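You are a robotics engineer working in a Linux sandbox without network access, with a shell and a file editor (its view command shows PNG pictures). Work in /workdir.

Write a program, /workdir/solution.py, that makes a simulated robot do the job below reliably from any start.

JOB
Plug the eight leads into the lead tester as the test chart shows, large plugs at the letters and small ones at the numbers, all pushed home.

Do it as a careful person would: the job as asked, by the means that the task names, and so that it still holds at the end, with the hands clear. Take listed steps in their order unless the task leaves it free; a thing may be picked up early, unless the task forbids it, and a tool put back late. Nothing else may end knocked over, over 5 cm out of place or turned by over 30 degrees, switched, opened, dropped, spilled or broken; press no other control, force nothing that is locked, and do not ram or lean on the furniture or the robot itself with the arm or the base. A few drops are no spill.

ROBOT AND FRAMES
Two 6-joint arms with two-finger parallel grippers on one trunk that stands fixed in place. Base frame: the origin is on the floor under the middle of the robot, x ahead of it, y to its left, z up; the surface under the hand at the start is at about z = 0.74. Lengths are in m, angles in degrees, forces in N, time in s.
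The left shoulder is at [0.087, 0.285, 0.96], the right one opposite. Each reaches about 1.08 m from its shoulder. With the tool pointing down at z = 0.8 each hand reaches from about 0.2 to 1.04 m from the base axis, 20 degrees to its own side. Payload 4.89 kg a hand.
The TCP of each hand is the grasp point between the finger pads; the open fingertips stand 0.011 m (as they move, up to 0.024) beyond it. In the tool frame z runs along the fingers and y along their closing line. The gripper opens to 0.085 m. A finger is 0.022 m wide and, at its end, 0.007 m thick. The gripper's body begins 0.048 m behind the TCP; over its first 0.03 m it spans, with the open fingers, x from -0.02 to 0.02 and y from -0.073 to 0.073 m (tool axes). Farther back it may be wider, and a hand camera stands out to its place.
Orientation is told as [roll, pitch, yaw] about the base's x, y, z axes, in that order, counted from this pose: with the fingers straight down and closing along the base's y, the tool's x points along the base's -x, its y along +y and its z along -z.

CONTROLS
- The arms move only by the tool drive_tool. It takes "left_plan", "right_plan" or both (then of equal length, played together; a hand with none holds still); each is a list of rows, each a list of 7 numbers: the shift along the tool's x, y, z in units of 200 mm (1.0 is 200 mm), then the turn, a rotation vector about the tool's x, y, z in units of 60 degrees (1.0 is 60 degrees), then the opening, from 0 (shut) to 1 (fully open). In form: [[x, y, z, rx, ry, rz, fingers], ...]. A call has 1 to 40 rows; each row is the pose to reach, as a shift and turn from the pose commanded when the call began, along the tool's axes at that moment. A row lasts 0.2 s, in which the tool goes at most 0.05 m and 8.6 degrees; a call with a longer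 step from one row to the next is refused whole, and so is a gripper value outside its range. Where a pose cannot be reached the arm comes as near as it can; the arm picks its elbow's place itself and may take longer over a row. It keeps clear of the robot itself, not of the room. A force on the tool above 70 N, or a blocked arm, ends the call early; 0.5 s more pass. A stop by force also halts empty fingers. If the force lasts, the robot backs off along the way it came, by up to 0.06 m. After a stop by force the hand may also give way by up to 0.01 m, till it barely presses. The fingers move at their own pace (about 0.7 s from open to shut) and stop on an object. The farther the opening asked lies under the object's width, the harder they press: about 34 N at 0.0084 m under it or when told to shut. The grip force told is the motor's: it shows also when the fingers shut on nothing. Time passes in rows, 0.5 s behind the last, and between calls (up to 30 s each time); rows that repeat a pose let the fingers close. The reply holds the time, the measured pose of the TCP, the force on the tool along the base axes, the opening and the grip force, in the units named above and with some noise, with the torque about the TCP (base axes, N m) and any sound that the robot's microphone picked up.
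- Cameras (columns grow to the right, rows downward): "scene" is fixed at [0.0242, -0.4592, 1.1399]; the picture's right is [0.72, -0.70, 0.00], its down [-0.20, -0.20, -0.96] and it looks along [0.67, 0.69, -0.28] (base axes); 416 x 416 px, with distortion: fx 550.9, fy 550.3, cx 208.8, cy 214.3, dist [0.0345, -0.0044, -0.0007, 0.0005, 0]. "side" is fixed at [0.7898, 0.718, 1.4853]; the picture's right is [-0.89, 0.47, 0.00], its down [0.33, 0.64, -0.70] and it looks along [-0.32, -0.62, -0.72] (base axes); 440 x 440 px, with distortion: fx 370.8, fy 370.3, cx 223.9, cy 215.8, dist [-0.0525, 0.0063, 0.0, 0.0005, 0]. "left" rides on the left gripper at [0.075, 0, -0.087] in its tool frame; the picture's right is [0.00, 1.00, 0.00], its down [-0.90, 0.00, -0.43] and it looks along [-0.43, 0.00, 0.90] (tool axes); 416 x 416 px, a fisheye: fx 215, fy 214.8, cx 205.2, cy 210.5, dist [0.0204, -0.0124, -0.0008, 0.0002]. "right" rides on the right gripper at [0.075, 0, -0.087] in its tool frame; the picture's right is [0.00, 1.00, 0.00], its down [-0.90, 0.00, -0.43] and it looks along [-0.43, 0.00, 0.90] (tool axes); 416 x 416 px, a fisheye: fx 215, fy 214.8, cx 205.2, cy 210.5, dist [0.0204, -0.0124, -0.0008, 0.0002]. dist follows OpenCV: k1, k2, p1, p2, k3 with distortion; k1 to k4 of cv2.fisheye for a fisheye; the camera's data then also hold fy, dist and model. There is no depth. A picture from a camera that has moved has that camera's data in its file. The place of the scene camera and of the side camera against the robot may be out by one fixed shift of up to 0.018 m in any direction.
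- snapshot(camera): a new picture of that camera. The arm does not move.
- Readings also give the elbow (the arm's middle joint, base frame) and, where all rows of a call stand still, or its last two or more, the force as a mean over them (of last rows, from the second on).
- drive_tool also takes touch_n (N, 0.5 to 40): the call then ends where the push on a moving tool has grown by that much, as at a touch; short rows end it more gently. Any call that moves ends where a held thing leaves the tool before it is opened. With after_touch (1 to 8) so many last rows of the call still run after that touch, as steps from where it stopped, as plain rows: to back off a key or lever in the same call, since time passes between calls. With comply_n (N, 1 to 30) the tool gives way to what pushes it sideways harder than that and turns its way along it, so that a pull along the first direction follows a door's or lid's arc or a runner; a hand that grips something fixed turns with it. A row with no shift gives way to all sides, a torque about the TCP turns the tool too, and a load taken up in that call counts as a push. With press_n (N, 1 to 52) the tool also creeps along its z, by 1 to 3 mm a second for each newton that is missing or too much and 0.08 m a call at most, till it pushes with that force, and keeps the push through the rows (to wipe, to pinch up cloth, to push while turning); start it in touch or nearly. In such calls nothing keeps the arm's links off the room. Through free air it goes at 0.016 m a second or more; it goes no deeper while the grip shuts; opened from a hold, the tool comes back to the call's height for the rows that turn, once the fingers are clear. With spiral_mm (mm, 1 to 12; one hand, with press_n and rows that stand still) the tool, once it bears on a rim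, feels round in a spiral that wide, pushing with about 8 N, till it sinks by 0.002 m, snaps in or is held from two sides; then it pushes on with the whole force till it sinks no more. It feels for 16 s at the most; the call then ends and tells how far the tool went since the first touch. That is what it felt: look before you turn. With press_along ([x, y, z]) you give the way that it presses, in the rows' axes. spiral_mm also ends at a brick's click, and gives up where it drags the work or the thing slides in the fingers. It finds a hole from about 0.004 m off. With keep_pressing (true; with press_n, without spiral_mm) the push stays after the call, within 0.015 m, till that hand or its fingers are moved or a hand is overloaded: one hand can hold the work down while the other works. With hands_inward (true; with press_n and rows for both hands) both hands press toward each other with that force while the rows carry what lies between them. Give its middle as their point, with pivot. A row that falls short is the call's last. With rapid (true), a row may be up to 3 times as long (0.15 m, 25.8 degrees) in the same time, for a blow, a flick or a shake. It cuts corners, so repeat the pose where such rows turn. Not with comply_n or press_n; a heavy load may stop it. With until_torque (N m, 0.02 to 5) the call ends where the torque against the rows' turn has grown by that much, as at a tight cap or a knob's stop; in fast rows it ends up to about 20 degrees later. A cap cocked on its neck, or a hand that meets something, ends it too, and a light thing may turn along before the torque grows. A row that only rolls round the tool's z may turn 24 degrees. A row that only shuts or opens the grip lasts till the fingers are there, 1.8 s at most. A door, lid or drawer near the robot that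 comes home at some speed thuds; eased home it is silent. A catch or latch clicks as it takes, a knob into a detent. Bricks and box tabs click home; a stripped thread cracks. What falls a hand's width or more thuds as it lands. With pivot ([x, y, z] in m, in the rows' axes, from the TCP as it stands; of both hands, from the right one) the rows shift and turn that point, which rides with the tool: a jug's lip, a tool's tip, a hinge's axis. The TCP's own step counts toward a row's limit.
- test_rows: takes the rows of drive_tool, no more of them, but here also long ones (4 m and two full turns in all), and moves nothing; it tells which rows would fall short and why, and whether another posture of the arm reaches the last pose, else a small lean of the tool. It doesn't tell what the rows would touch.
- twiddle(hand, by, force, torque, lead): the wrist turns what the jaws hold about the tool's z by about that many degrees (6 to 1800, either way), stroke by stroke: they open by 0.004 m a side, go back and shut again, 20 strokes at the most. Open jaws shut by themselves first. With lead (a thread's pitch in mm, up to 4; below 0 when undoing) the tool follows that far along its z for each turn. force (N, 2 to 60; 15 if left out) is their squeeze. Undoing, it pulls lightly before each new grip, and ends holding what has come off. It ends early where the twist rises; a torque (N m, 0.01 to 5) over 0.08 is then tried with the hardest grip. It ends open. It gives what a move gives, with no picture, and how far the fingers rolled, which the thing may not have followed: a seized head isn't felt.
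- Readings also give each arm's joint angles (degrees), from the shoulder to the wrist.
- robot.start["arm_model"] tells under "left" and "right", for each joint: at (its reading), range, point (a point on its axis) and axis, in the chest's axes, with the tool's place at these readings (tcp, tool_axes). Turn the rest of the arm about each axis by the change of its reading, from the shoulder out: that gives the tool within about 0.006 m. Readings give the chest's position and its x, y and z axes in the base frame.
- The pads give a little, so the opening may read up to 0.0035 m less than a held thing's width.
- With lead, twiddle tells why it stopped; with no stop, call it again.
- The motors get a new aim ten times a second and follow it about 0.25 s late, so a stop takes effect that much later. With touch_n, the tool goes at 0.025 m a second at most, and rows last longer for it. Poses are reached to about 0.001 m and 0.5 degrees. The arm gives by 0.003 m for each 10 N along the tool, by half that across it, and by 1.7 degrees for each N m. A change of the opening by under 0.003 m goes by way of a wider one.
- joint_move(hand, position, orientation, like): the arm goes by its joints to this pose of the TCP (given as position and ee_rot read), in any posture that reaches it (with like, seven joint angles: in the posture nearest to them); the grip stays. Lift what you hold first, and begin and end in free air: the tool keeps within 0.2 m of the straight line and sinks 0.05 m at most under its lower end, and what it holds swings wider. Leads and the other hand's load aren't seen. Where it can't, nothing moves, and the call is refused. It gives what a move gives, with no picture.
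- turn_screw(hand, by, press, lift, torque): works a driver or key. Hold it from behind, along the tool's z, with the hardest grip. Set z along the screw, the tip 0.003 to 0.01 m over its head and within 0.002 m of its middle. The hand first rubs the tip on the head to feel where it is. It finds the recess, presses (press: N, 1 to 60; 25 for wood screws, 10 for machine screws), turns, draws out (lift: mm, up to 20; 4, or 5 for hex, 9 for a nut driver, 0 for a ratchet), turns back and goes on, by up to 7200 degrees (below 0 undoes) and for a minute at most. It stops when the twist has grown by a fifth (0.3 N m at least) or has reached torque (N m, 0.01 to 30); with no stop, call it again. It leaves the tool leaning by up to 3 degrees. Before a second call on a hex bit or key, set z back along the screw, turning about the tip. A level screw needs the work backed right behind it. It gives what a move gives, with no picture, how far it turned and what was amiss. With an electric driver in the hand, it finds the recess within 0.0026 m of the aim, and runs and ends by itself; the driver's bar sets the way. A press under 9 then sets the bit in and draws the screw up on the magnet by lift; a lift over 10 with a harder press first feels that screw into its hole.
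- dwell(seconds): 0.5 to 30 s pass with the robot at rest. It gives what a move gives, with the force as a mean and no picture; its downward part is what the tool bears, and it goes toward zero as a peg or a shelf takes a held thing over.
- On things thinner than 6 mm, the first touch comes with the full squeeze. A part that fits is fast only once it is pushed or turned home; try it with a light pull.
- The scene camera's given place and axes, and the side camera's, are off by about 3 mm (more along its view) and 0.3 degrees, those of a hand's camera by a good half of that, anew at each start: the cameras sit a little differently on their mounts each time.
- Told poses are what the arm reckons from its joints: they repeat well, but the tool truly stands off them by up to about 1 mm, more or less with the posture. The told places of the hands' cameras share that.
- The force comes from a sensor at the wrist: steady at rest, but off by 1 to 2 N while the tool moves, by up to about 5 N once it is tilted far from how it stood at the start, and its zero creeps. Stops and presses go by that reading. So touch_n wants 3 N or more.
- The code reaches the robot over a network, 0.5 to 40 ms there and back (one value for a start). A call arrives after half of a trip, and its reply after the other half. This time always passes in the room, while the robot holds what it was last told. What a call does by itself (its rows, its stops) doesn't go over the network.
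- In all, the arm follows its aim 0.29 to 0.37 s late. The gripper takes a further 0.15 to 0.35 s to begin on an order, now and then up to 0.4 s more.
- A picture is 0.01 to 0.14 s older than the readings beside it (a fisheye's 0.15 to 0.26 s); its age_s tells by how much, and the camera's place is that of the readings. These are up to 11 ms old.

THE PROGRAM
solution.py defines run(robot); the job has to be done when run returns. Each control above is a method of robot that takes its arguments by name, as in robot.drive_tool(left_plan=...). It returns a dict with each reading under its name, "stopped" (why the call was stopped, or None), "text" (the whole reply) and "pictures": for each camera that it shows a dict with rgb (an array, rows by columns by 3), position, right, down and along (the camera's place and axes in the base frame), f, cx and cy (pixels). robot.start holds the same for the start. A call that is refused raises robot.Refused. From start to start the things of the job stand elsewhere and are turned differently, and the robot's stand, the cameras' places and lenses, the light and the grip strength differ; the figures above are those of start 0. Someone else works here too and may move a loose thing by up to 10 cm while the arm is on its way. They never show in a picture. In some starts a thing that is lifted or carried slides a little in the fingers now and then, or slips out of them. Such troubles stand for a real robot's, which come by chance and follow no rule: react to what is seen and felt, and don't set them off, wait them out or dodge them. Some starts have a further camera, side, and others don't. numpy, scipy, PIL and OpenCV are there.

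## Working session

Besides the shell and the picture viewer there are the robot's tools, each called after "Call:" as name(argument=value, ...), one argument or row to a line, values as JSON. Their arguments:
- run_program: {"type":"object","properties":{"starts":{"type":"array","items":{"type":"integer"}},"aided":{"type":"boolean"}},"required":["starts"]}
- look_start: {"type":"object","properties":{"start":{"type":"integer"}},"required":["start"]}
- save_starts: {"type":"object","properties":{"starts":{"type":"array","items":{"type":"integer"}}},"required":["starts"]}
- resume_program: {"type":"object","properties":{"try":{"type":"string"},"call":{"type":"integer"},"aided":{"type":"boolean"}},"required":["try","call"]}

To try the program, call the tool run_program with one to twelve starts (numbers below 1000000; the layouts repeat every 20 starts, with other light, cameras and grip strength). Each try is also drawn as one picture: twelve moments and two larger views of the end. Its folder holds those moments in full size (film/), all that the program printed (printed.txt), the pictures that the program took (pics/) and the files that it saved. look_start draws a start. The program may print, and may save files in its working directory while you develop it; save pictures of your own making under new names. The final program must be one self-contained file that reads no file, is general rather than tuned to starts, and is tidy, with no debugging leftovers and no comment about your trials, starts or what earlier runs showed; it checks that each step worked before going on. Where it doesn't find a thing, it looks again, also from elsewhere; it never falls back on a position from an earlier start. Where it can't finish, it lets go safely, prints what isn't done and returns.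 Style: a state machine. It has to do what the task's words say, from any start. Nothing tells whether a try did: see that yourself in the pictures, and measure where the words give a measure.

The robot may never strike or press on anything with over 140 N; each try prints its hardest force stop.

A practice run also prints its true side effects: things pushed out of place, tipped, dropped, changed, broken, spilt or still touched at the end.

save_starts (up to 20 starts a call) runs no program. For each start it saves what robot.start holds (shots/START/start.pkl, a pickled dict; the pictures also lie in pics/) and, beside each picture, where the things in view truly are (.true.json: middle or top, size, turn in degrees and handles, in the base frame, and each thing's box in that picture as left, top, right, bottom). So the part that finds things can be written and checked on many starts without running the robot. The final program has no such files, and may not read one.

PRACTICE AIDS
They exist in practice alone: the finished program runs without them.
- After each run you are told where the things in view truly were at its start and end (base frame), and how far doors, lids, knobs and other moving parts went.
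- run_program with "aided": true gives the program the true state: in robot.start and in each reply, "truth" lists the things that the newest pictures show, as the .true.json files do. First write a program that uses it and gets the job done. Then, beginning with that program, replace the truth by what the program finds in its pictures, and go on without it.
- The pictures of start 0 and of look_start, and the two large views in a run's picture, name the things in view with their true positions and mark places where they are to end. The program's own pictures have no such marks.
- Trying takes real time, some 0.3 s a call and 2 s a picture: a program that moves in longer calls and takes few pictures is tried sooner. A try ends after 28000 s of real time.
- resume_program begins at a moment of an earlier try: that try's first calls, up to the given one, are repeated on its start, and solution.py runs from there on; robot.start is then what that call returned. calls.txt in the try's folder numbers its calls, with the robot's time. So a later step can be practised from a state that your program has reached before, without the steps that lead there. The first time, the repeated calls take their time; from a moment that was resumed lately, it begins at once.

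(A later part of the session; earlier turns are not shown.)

View /workdir/v/a.png

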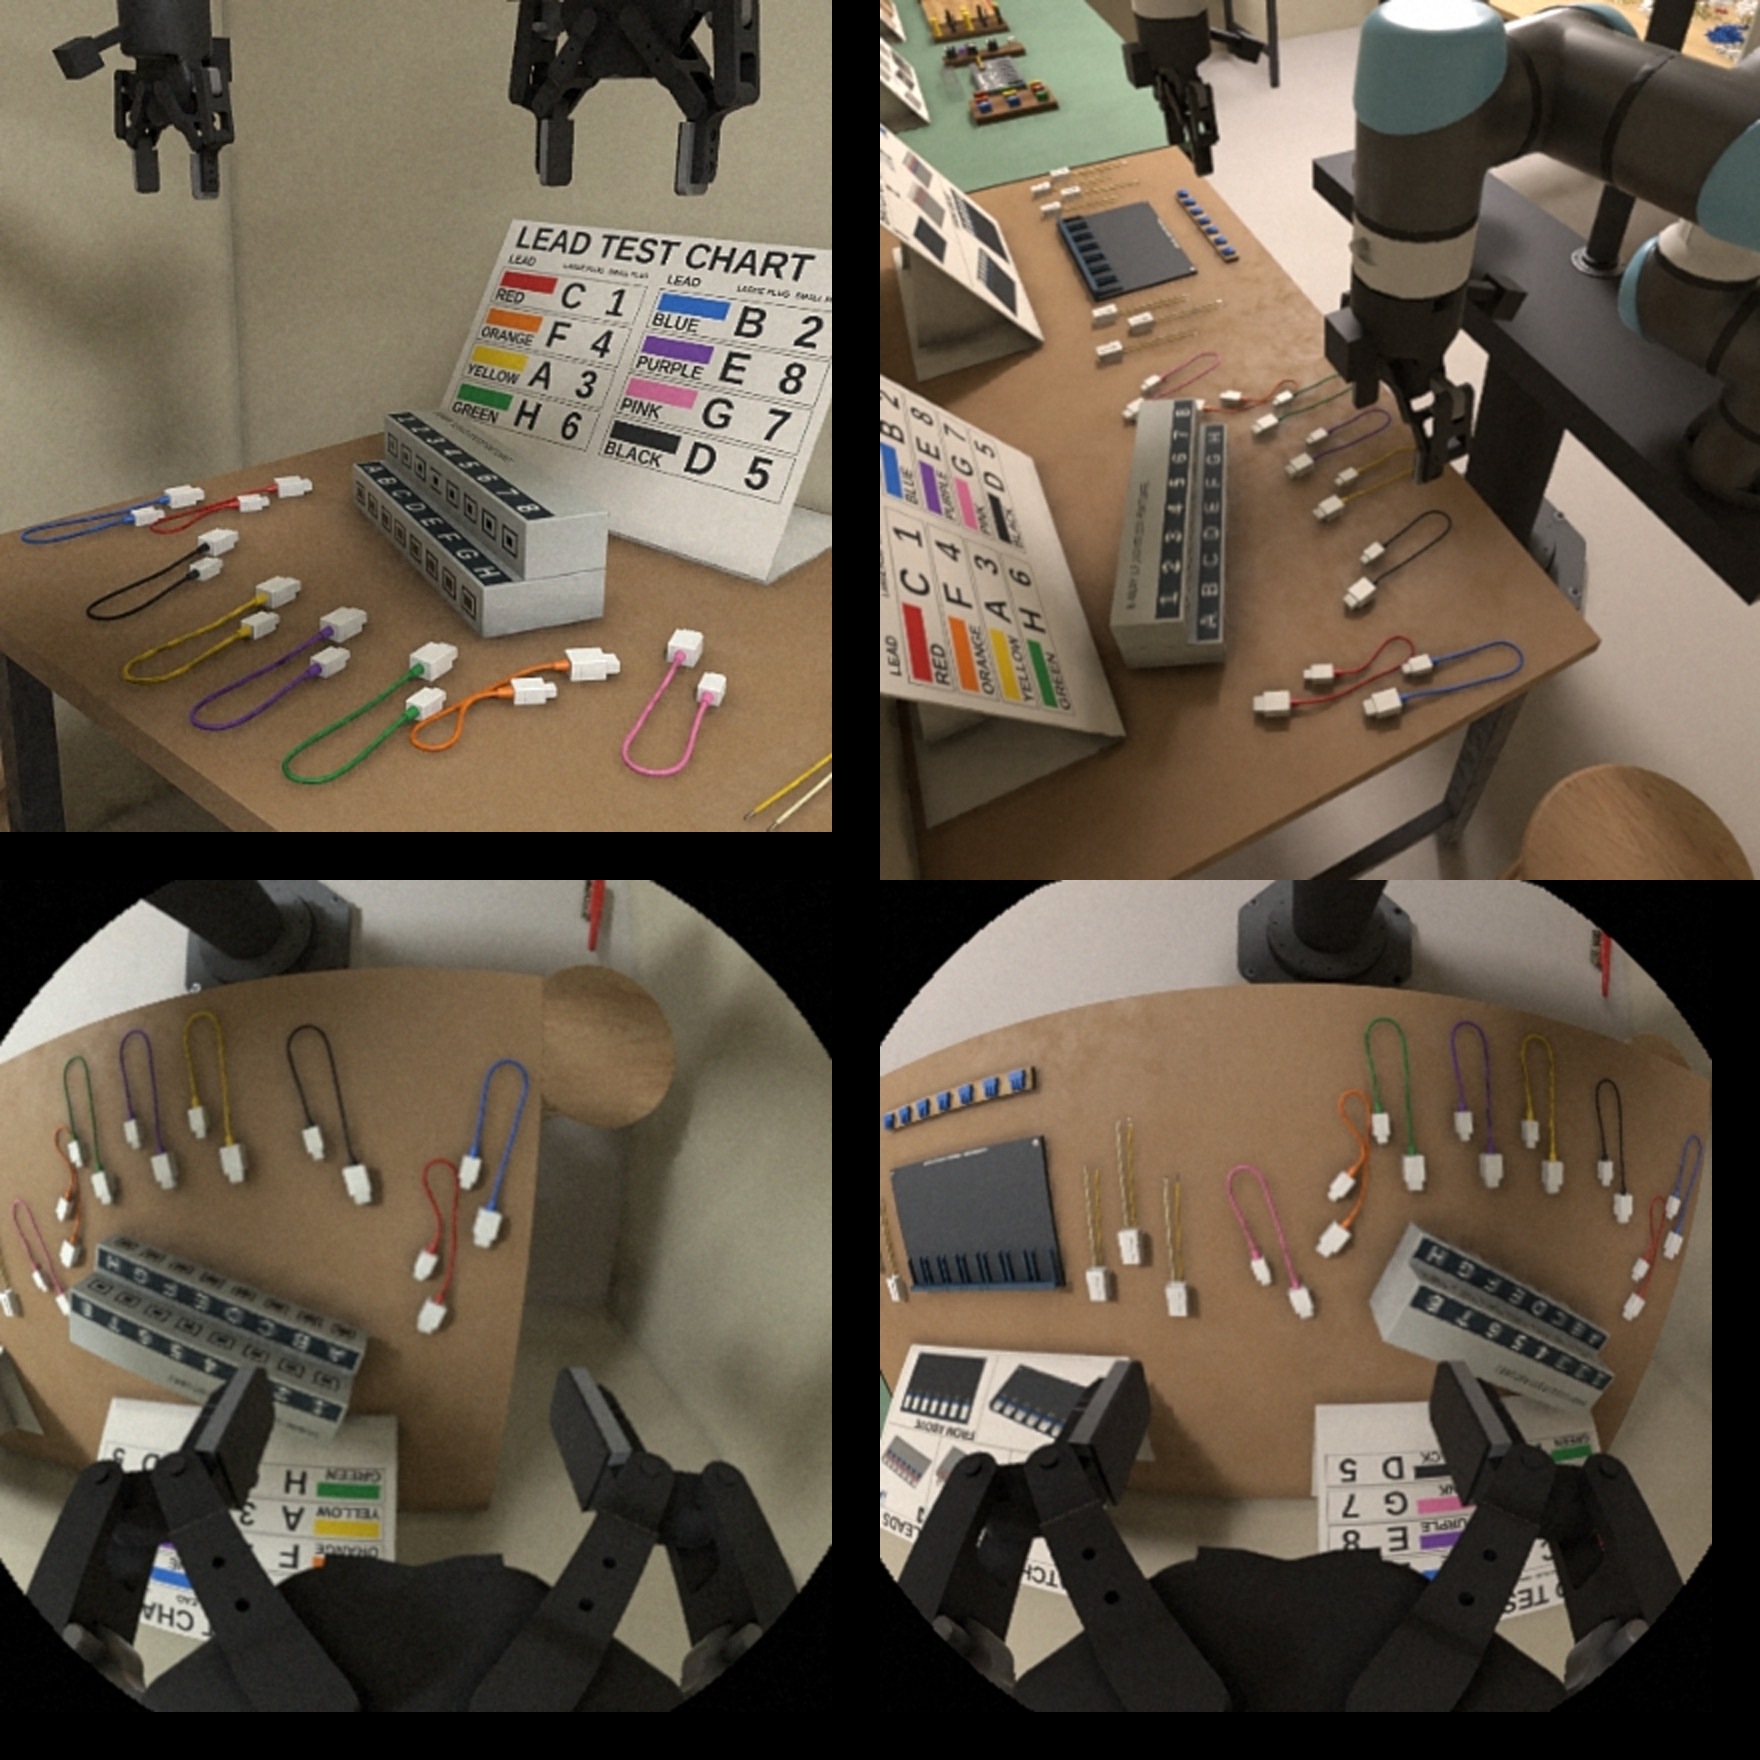

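View /workdir/v/b.png

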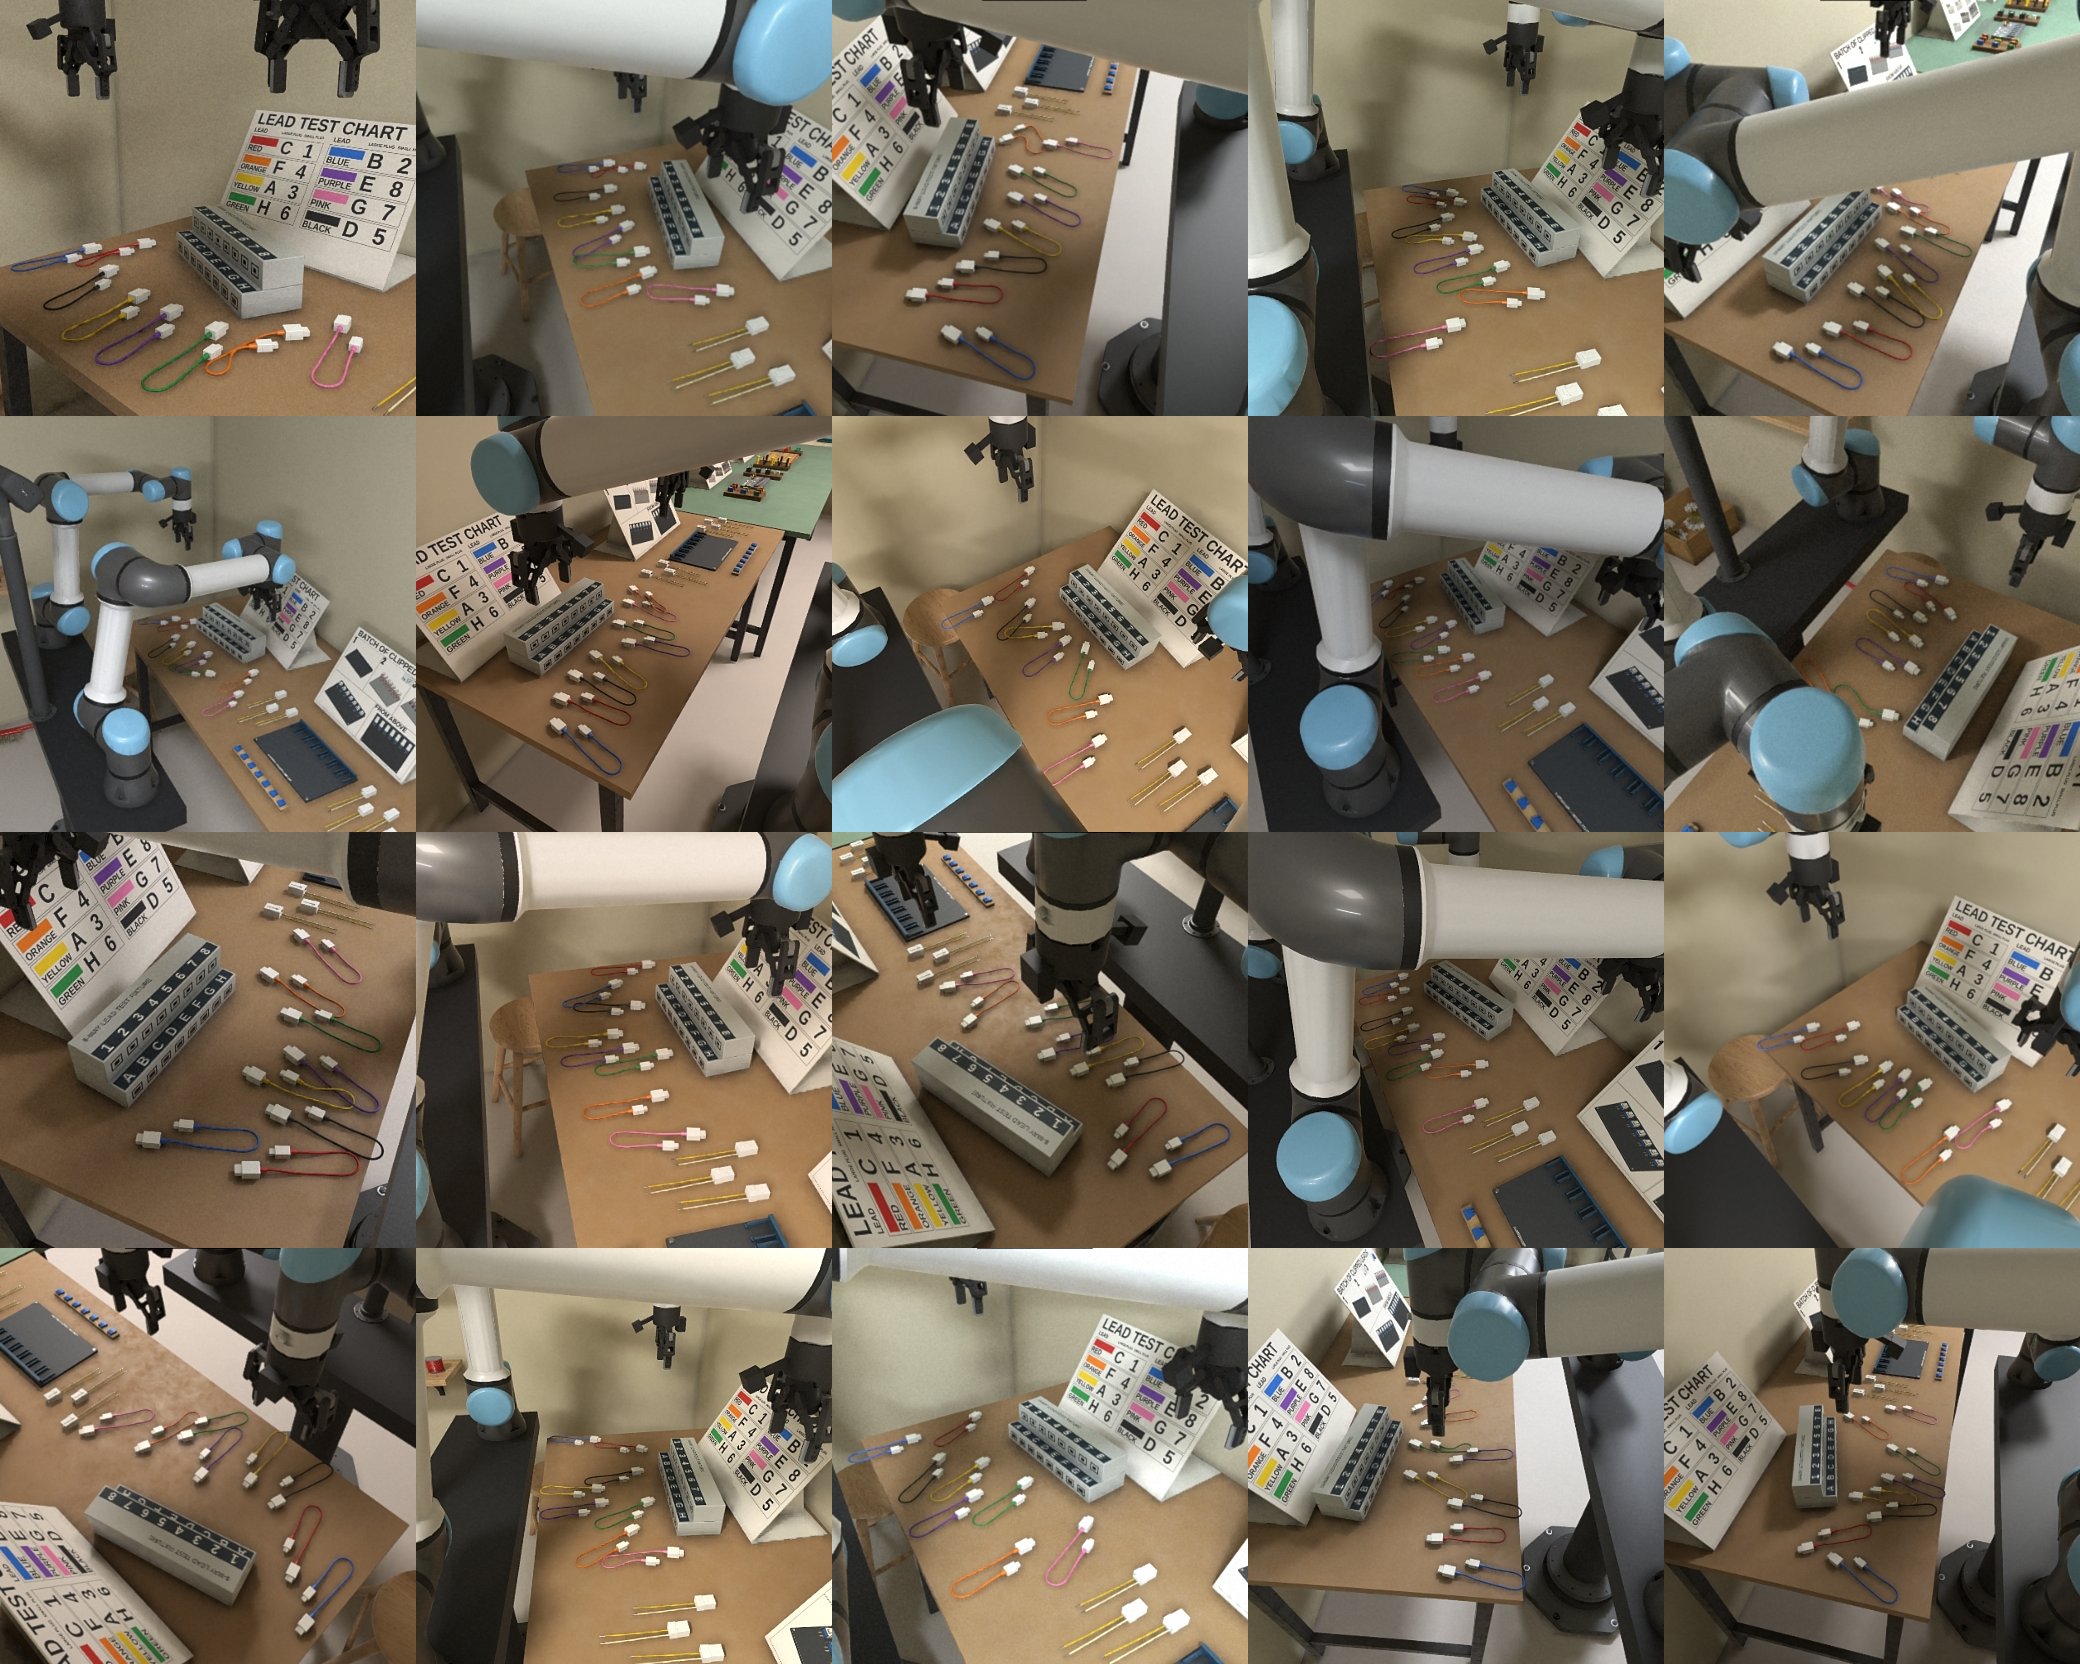

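View /workdir/v/c.png

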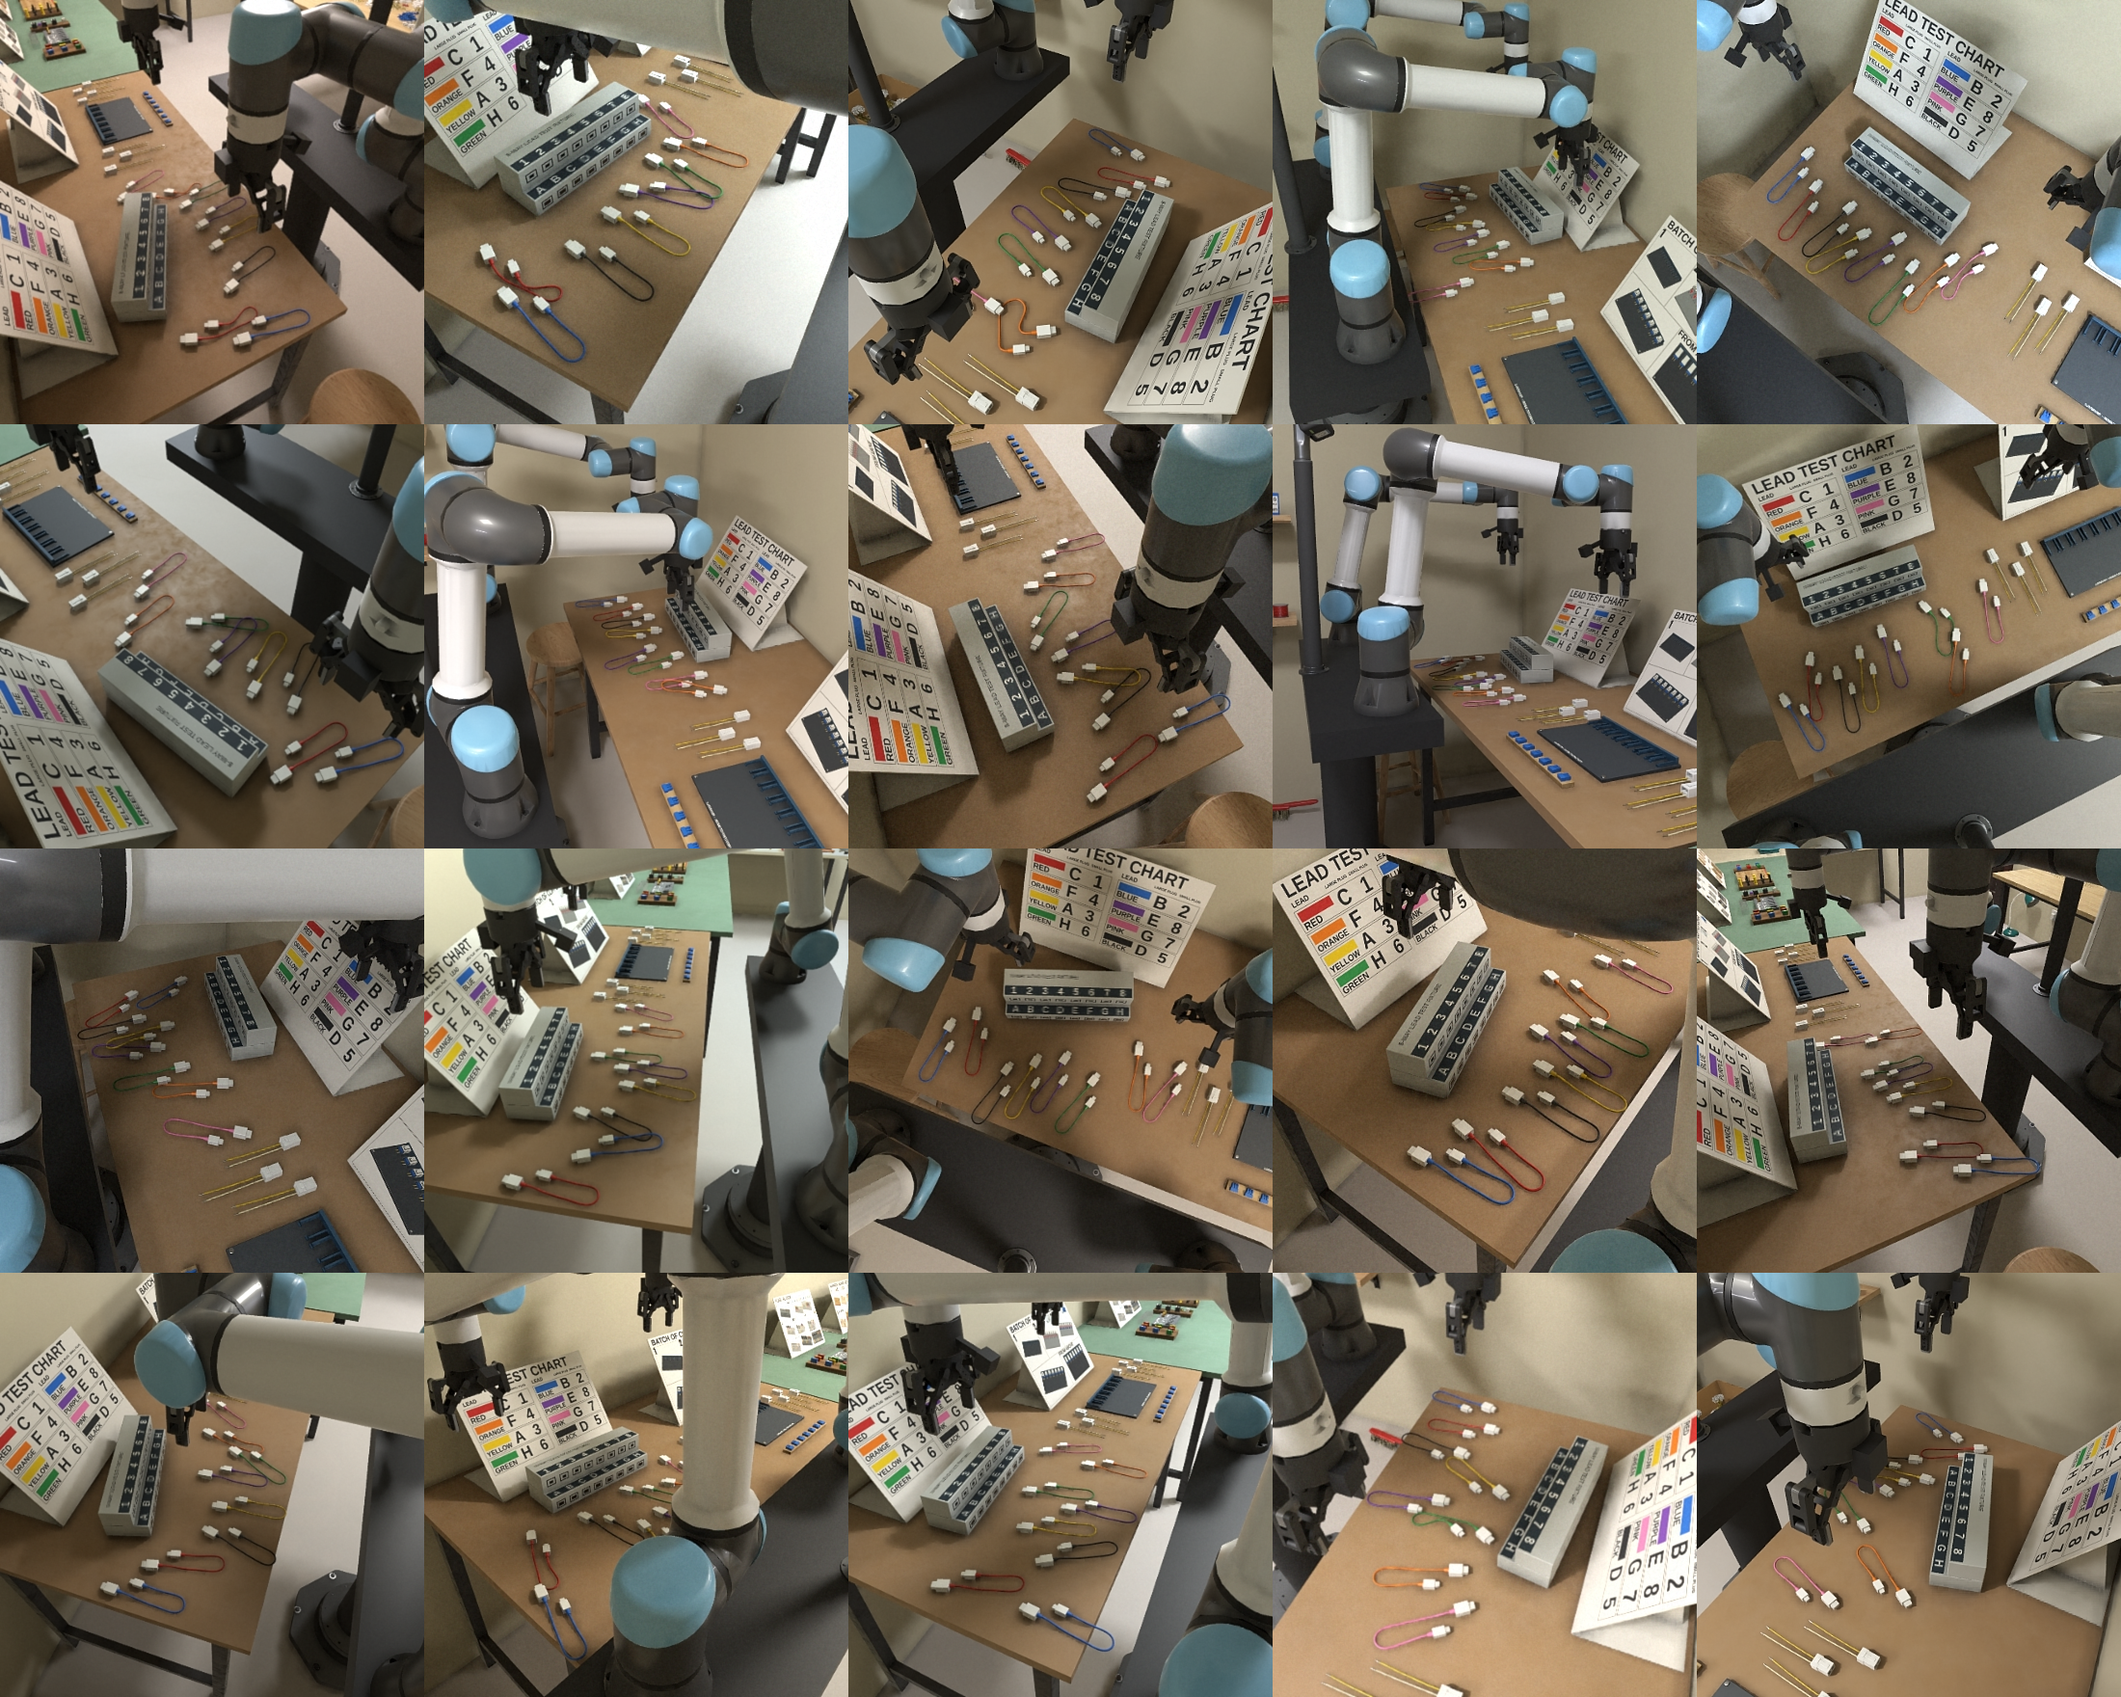

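View /workdir/v/d.png

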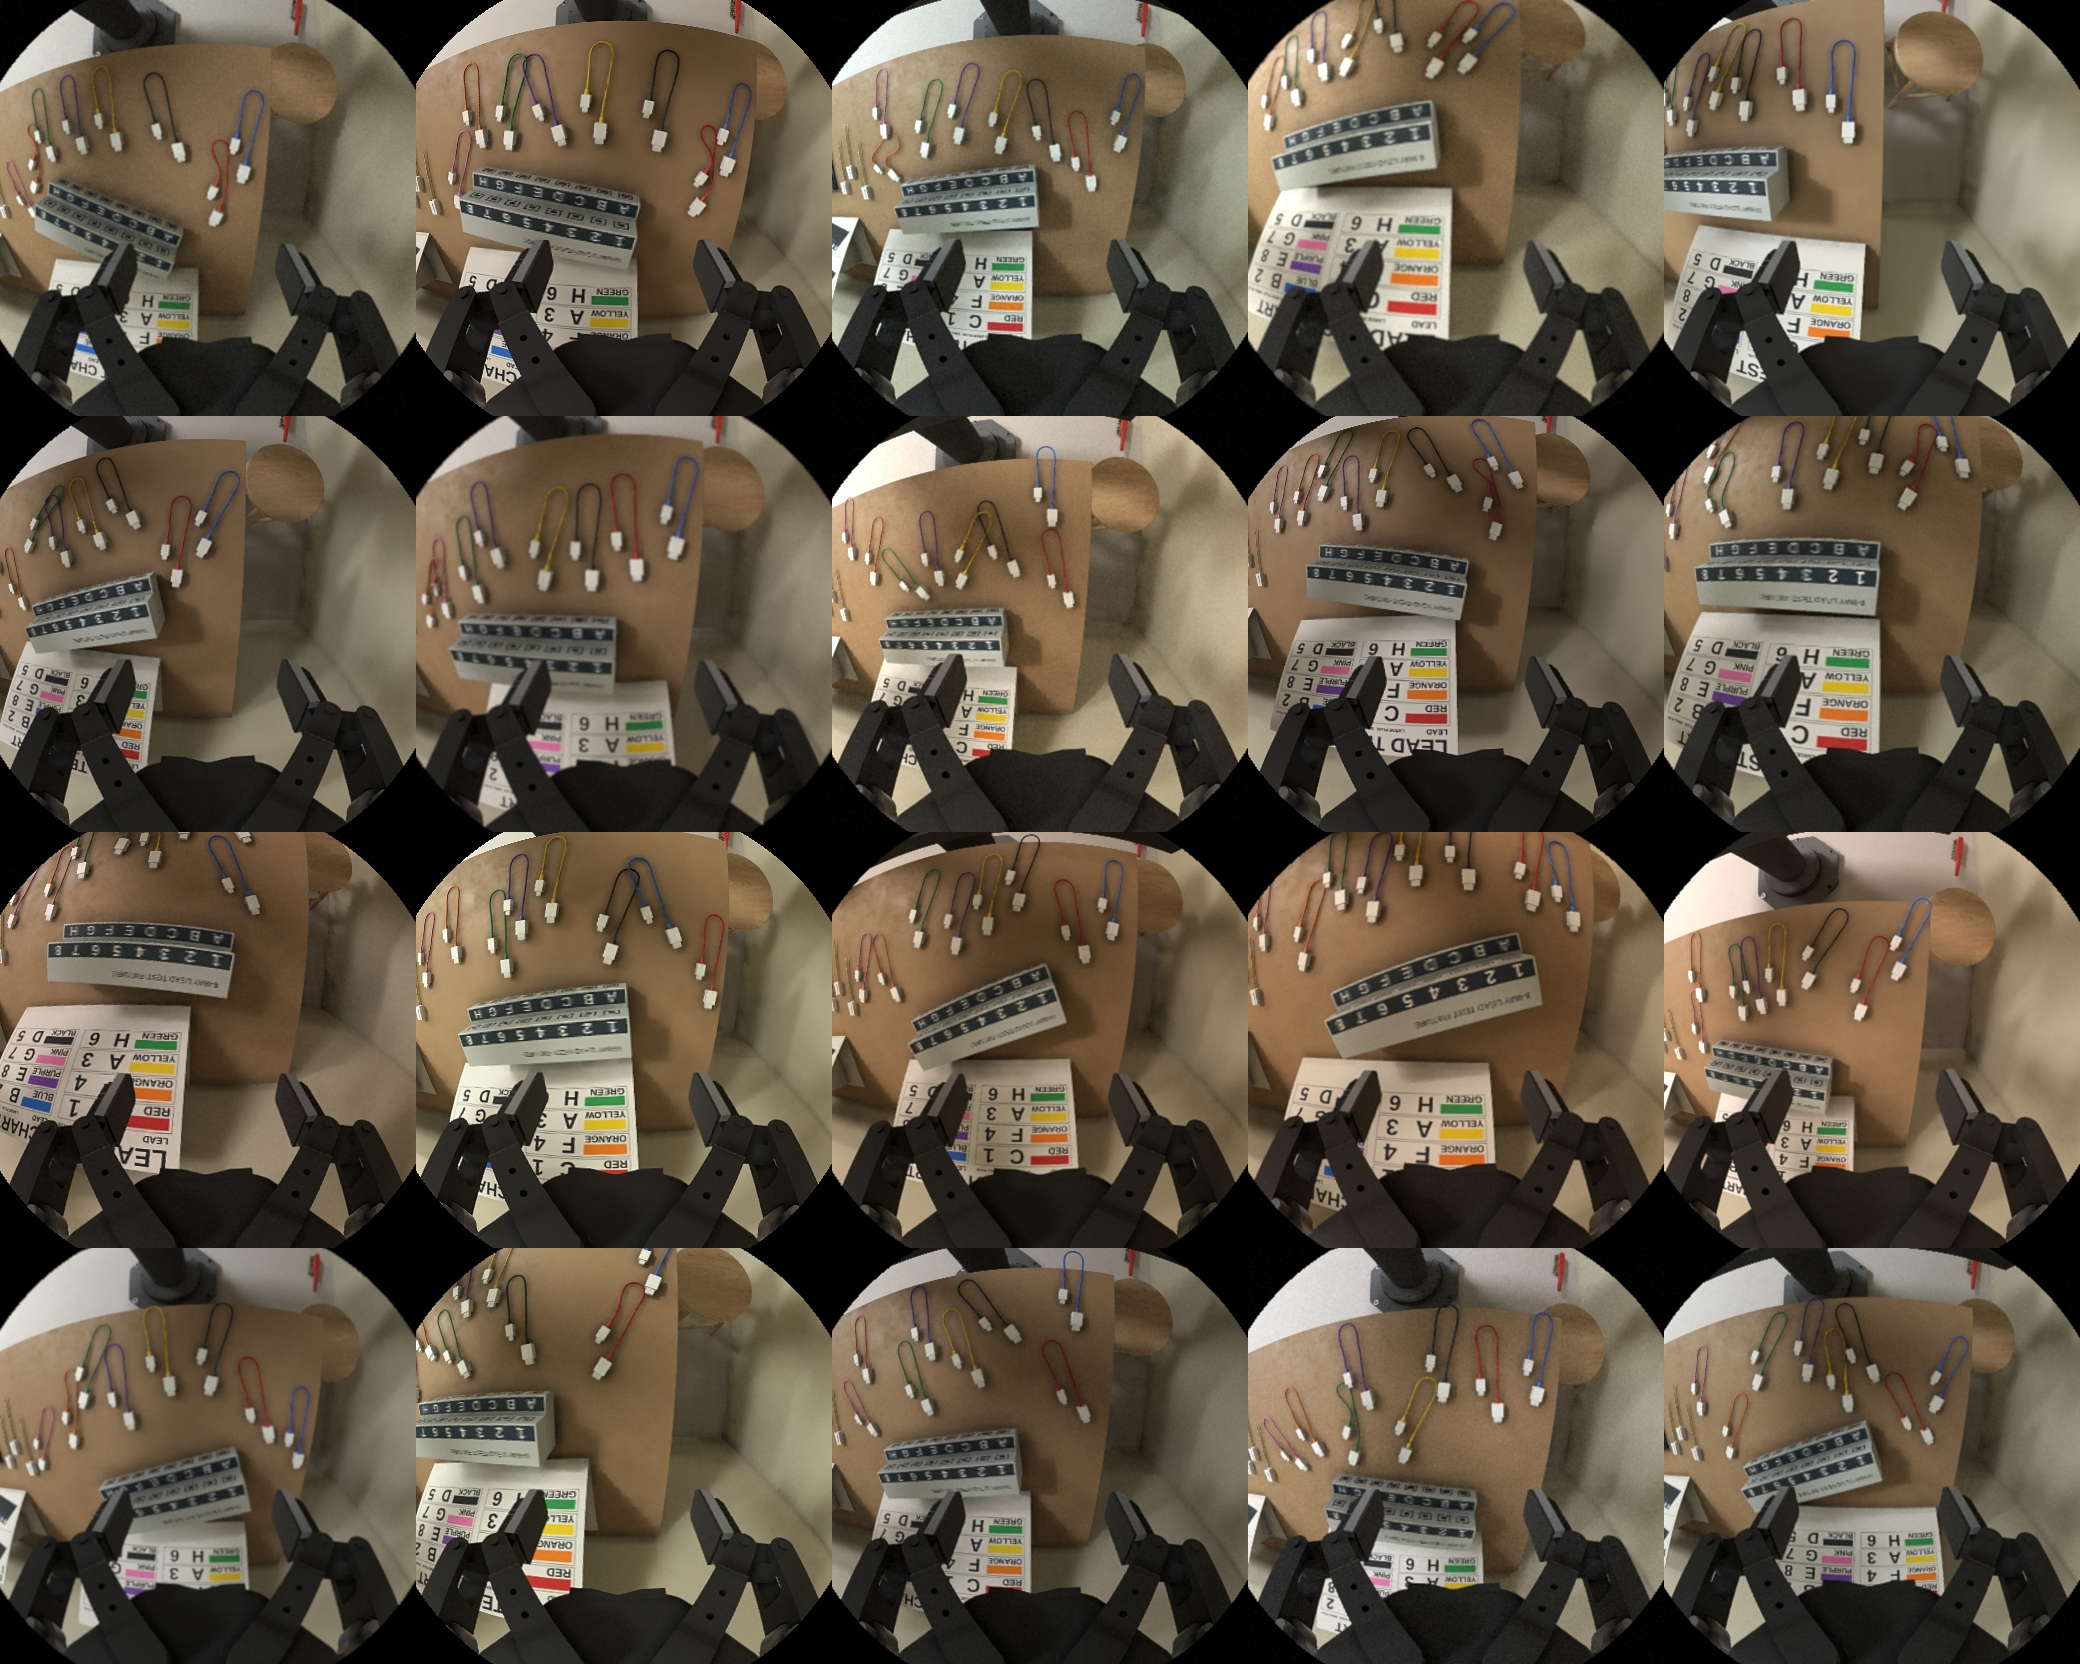

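```bash
cd /workdir; python3 - <<'E'
import json,glob,pickle,collections
names=collections.Counter()
for s in range(20):
    th={}
    for f in glob.glob(f'shots/{s}/pics/*.true.json'):
        for t in json.load(open(f))['things']:
            th[t['name']]=t
    for n in th: names[n]+=1
    d=pickle.load(open(f'shots/{s}/start.pkl','rb'))
    print(s,len(th),d['left_position'],d['right_position'],d['chest position'],list(d['pictures']), d['pictures']['left']['f'])
print(names)
E
```

```text
0 16 [0.5622, 0.3821, 1.0638] [0.5532, -0.089, 1.0956] [0.0001, 0.0002, 0.9598] ['scene', 'right', 'left', 'side'] 215.0
1 16 [0.5931, 0.102, 1.0279] [0.5917, -0.3144, 1.0618] [0.0, -0.0002, 0.96] ['scene', 'right', 'left', 'side'] 215.0
2 16 [0.5482, 0.1166, 1.1149] [0.566, -0.4265, 1.0273] [-0.0001, -0.0, 0.9598] ['scene', 'right', 'left', 'side'] 215.0
3 16 [0.6271, 0.2308, 1.0584] [0.5838, -0.2825, 1.0601] [-0.0, -0.0002, 0.9602] ['scene', 'right', 'left', 'side'] 215.0
4 16 [0.5978, 0.4811, 1.0266] [0.6205, -0.1829, 1.1039] [0.0, 0.0002, 0.9601] ['scene', 'right', 'left', 'side'] 215.0
5 16 [0.6135, 0.4265, 1.0816] [0.6194, -0.1787, 1.0773] [-0.0, 0.0001, 0.9599] ['scene', 'right', 'left', 'side'] 215.0
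6 16 [0.5957, 0.3183, 1.0173] [0.5485, -0.1174, 1.0423] [0.0001, 0.0001, 0.96] ['scene', 'right', 'left', 'side'] 215.0
7 16 [0.5305, 0.3389, 1.1221] [0.6492, -0.2061, 1.0356] [0.0001, -0.0, 0.96] ['scene', 'right', 'left', 'side'] 215.0
8 16 [0.593, 0.1304, 1.1064] [0.6073, -0.5216, 1.0621] [-0.0, 0.0001, 0.9599] ['scene', 'right', 'left', 'side'] 215.0
9 16 [0.6034, 0.1461, 1.0379] [0.5598, -0.4424, 1.06] [0.0001, 0.0, 0.9599] ['scene', 'right', 'left', 'side'] 215.0
10 16 [0.6594, 0.2009, 1.0671] [0.6736, -0.2762, 1.056] [-0.0001, -0.0001, 0.9599] ['scene', 'right', 'left', 'side'] 215.0
11 16 [0.6108, 0.2509, 1.0445] [0.6476, -0.1843, 1.0716] [0.0001, -0.0001, 0.96] ['scene', 'right', 'left', 'side'] 215.0
12 16 [0.5056, 0.2423, 1.0997] [0.5363, -0.1625, 1.0193] [0.0001, 0.0, 0.9601] ['scene', 'right', 'left', 'side'] 215.0
13 16 [0.553, 0.09, 1.0212] [0.6646, -0.3961, 1.066] [0.0002, -0.0001, 0.9601] ['scene', 'right', 'left', 'side'] 215.0
14 16 [0.5117, 0.3775, 1.0987] [0.6061, -0.1265, 1.0295] [0.0001, -0.0001, 0.9601] ['scene', 'right', 'left', 'side'] 215.0
15 16 [0.5365, 0.1624, 1.0693] [0.5249, -0.1961, 1.0365] [0.0001, 0.0001, 0.9598] ['scene', 'right', 'left', 'side'] 215.0
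16 16 [0.5744, 0.3573, 1.0288] [0.6341, -0.2422, 1.0884] [-0.0002, 0.0001, 0.9601] ['scene', 'right', 'left', 'side'] 215.0
17 16 [0.5236, 0.2, 1.0837] [0.6337, -0.3751, 1.0503] [0.0, 0.0001, 0.96] ['scene', 'right', 'left', 'side'] 215.0
18 16 [0.5236, 0.2, 1.0505] [0.5124, -0.2272, 1.0353] [0.0001, -0.0001, 0.9601] ['scene', 'right', 'left', 'side'] 215.0
19 16 [0.5112, 0.2294, 1.1069] [0.6154, -0.2379, 1.1131] [0.0001, -0.0001, 0.96] ['scene', 'right', 'left', 'side'] 215.0
Counter({'red test lead': 20, 'red lead large plug': 20, 'red lead small plug': 20, 'orange test lead': 20, 'orange lead large plug': 20, 'orange lead small plug': 20, 'yellow test lead': 20, 'yellow lead large plug': 20, 'yellow lead small plug': 20, 'green test lead': 20, 'green lead large plug': 20, 'green lead small plug': 20, 'blue test lead': 20, 'blue lead large plug': 20, 'blue lead small plug': 20, 'purple test lead': 20})
```

```bash
cd /workdir; cat > dev/base.py <<'E'
import math, pickle, time
import numpy as np, cv2
from scipy.spatial.transform import Rotation as Rot

DOWN = np.diag([-1.0, 1.0, -1.0])

def tool_axes(yaw=0.0, pitch=0.0, roll=0.0):
    return Rot.from_euler('xyz', [roll, pitch, yaw], degrees=True).as_matrix() @ DOWN

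class View:
    def __init__(self, pic):
        self.rgb = np.asarray(pic['rgb'])
        self.pos = np.array(pic['position'], float)
        R = np.array([pic['right'], pic['down'], pic['along']], float)
        u, _, vt = np.linalg.svd(R)
        self.R = u @ vt
        self.f = np.array([pic['f'], pic.get('fy', pic['f'])], float)
        self.c = np.array([pic['cx'], pic['cy']], float)
        self.k = np.array(pic.get('dist', [0]*5), float)
        self.fish = pic.get('model') == 'fisheye'
    def project(self, P):
        q = (np.asarray(P, float) - self.pos) @ self.R.T
        x, y, z = q[..., 0], q[..., 1], q[..., 2]
        k = self.k
        if self.fish:
            r = np.hypot(x, y) + 1e-12
            t = np.arctan2(r, z); t2 = t*t
            s = t*(1+t2*(k[0]+t2*(k[1]+t2*(k[2]+t2*k[3]))))/r
            return np.stack([x*s, y*s], -1)*self.f + self.c
        x, y = x/z, y/z
        r2 = x*x+y*y
        s = 1+r2*(k[0]+r2*(k[1]+r2*k[4]))
        return np.stack([x*s+2*k[2]*x*y+k[3]*(r2+2*x*x), y*s+k[2]*(r2+2*y*y)+2*k[3]*x*y], -1)*self.f+self.c
    def rays(self, uv):
        m = (np.asarray(uv, float) - self.c)/self.f
        k = self.k
        if self.fish:
            r = np.linalg.norm(m, axis=-1)+1e-12
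            t = r.copy()
            for _ in range(8):
                t2 = t*t
                t = r/(1+t2*(k[0]+t2*(k[1]+t2*(k[2]+t2*k[3]))))
            d = np.concatenate([m*(np.sin(t)/r)[..., None], np.cos(t)[..., None]], -1)
        else:
            p = m.copy()
            for _ in range(8):
                r2 = (p*p).sum(-1, keepdims=True)
                p = m/(1+r2*(k[0]+r2*k[1]))
            d = np.concatenate([p, np.ones(p.shape[:-1]+(1,))], -1)
            d /= np.linalg.norm(d, axis=-1, keepdims=True)
        return d @ self.R
    def on_level(self, uv, z):
        d = self.rays(uv)
        return self.pos + d*((z-self.pos[2])/d[..., 2])[..., None]
    def sample(self, P, img=None, interp=cv2.INTER_CUBIC):
        uv = self.project(P).astype(np.float32)
        return cv2.remap(self.rgb if img is None else img, uv[..., 0], uv[..., 1], interp)

def triangulate(views, uvs):
    A = np.zeros((3, 3)); b = np.zeros(3)
    for v, uv in zip(views, uvs):
        d = v.rays(np.array(uv, float)); M = np.eye(3)-np.outer(d, d)
        A += M; b += M @ v.pos
    return np.linalg.solve(A, b)

class Arm:
    def __init__(self, robot, side):
        self.robot, self.side = robot, side
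        self.take(robot.start)
        self.grip = min(1.0, self.width/0.085)
        self.n = 0
    def take(self, r):
        s = self.side
        self.r = r
        self.p = np.array(r[s+'_position'], float)
        ro, pi, ya = r[s+'_ee_rot']
        self.R = tool_axes(ya, pi, ro)
        self.F = np.array(r[s+'_ft_force'], float)
        self.width = r[s+'_width']
        return r
    def rows(self, path, step=0.04, turn=7.5):
        rows = []
        p0, R0 = self.p, self.R
        for p1, R1, g in path:
            rv = Rot.from_matrix(R0.T @ R1).as_rotvec()
            n = max(1, math.ceil(np.linalg.norm(p1-p0)/step), math.ceil(math.degrees(np.linalg.norm(rv))/turn))
            for i in range(1, n+1):
                p = p0+(p1-p0)*i/n; R = R0 @ Rot.from_rotvec(rv*i/n).as_matrix()
                rows.append([*(self.R.T @ (p-self.p)/0.2), *(Rot.from_matrix(self.R.T @ R).as_rotvec(degrees=True)/60), g])
            p0, R0 = p1, R1
        return [[float(x) for x in r] for r in rows]
    def go(self, p=None, R=None, width=None, step=0.04, hold=0, **kw):
        p = self.p if p is None else np.array(p, float)
        R = self.R if R is None else R
        if width is not None: self.grip = min(1.0, width/0.085)
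        rows = self.rows([(p, R, self.grip)], step)
        rows += [rows[-1]]*hold
        t0 = time.time()
        r = self.take(self.robot.drive_tool(**{self.side+'_plan': rows}, **kw))
        print(f"go t={r['t']} real={time.time()-t0:.1f} want={np.round(p,4)} got={self.p} rot={r[self.side+'_ee_rot']} F={self.F} T={r[self.side+'_torque']} w={self.width} gf={r[self.side+'_gripper_force']} stop={r['stopped']} pics={list(r.get('pictures',{}))}")
        return r
    def look(self, name=None, cam=None):
        cam = cam or self.side
        t0 = time.time()
        r = self.take(self.robot.snapshot(camera=cam))
        print('look', name, round(time.time()-t0, 1), r['t'])
        self.n += 1
        pickle.dump(dict(r), open(f'v_{name or self.n}.pkl', 'wb'))
        return View(r['pictures'][cam])
E
python3 - <<'E'
import sys; sys.path.insert(0,'dev')
from base import *
d=pickle.load(open('shots/0/start.pkl','rb'))
V={k:View(p) for k,p in d['pictures'].items()}
# lower tier top front corners
print(triangulate([V['scene'],V['left'],V['right']],[(482/2,595/2),(98/2,(1257-880)/2),((1413-880)/2,(1228-880)/2)]))
print(triangulate([V['scene'],V['left'],V['right']],[(353/2,466/2),(365/2,(1345-880)/2),((1612-880)/2,(1335-880)/2)]))
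print(V['scene'].on_level(np.array([[484/2,637/2],[603/2,616/2],[355/2,502/2],[768/2,583/2]]),0.74))
E
```

```text
[0.59651644 0.04264847 0.78311026]
[0.71282382 0.33587543 0.78807818]
[[ 0.60394088  0.06200909  0.74      ]
 [ 0.70024191  0.01965648  0.74      ]
 [ 0.73106611  0.36027588  0.74      ]
 [ 0.85483732 -0.04057705  0.74      ]]
```

```bash
cd /workdir; cat > dev/e1.py <<'E'

def run(robot):
    print([m for m in dir(robot) if not m.startswith('_')])
    L = Arm(robot, 'left'); Rr = Arm(robot, 'right')
    Rr.go([0.45, -0.45, 1.1])
    c = np.array([0.655, 0.19, 0.74]); yaw = -21.6
    n = np.array([math.cos(math.radians(yaw)), math.sin(math.radians(yaw)), 0]); s = np.array([-n[1], n[0], 0]); z = np.array([0, 0, 1.0])
    L.go(c+0.24*z+0.02*n, tool_axes(yaw)); L.look('top')
    L.go(c+0.14*z+0.03*n, tool_axes(yaw)); L.look('top2')
    for i, o in enumerate([0.11, 0.0, -0.11]):
        L.go(c+0.06*z-0.04*n+o*s, tool_axes(yaw)); L.look(f'f{i}')
    for i, o in enumerate([-0.11, 0.0, 0.11]):
        L.go(c+0.06*z-0.03*n+o*s, tool_axes(yaw, -20)); L.look(f'g{i}')
    L.go([0.6, 0.25, 0.95], tool_axes(0, -30)); L.look('chart')
    L.go([0.525, 0.208, 0.82], tool_axes(0, 0)); L.look('p0')
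    L.go([0.525, 0.208, 0.78], tool_axes(0, 0)); L.look('p1')
    L.go([0.525, 0.208, 0.78], tool_axes(90, 0)); L.look('p2')
    L.go([0.525, 0.208, 0.78], tool_axes(140, 0), 0.02, hold=4); L.look('p3')
    L.look('sc', 'scene'); L.look('si', 'side')
E
cat dev/base.py dev/e1.py > solution.py
```

```text
(no output)
```

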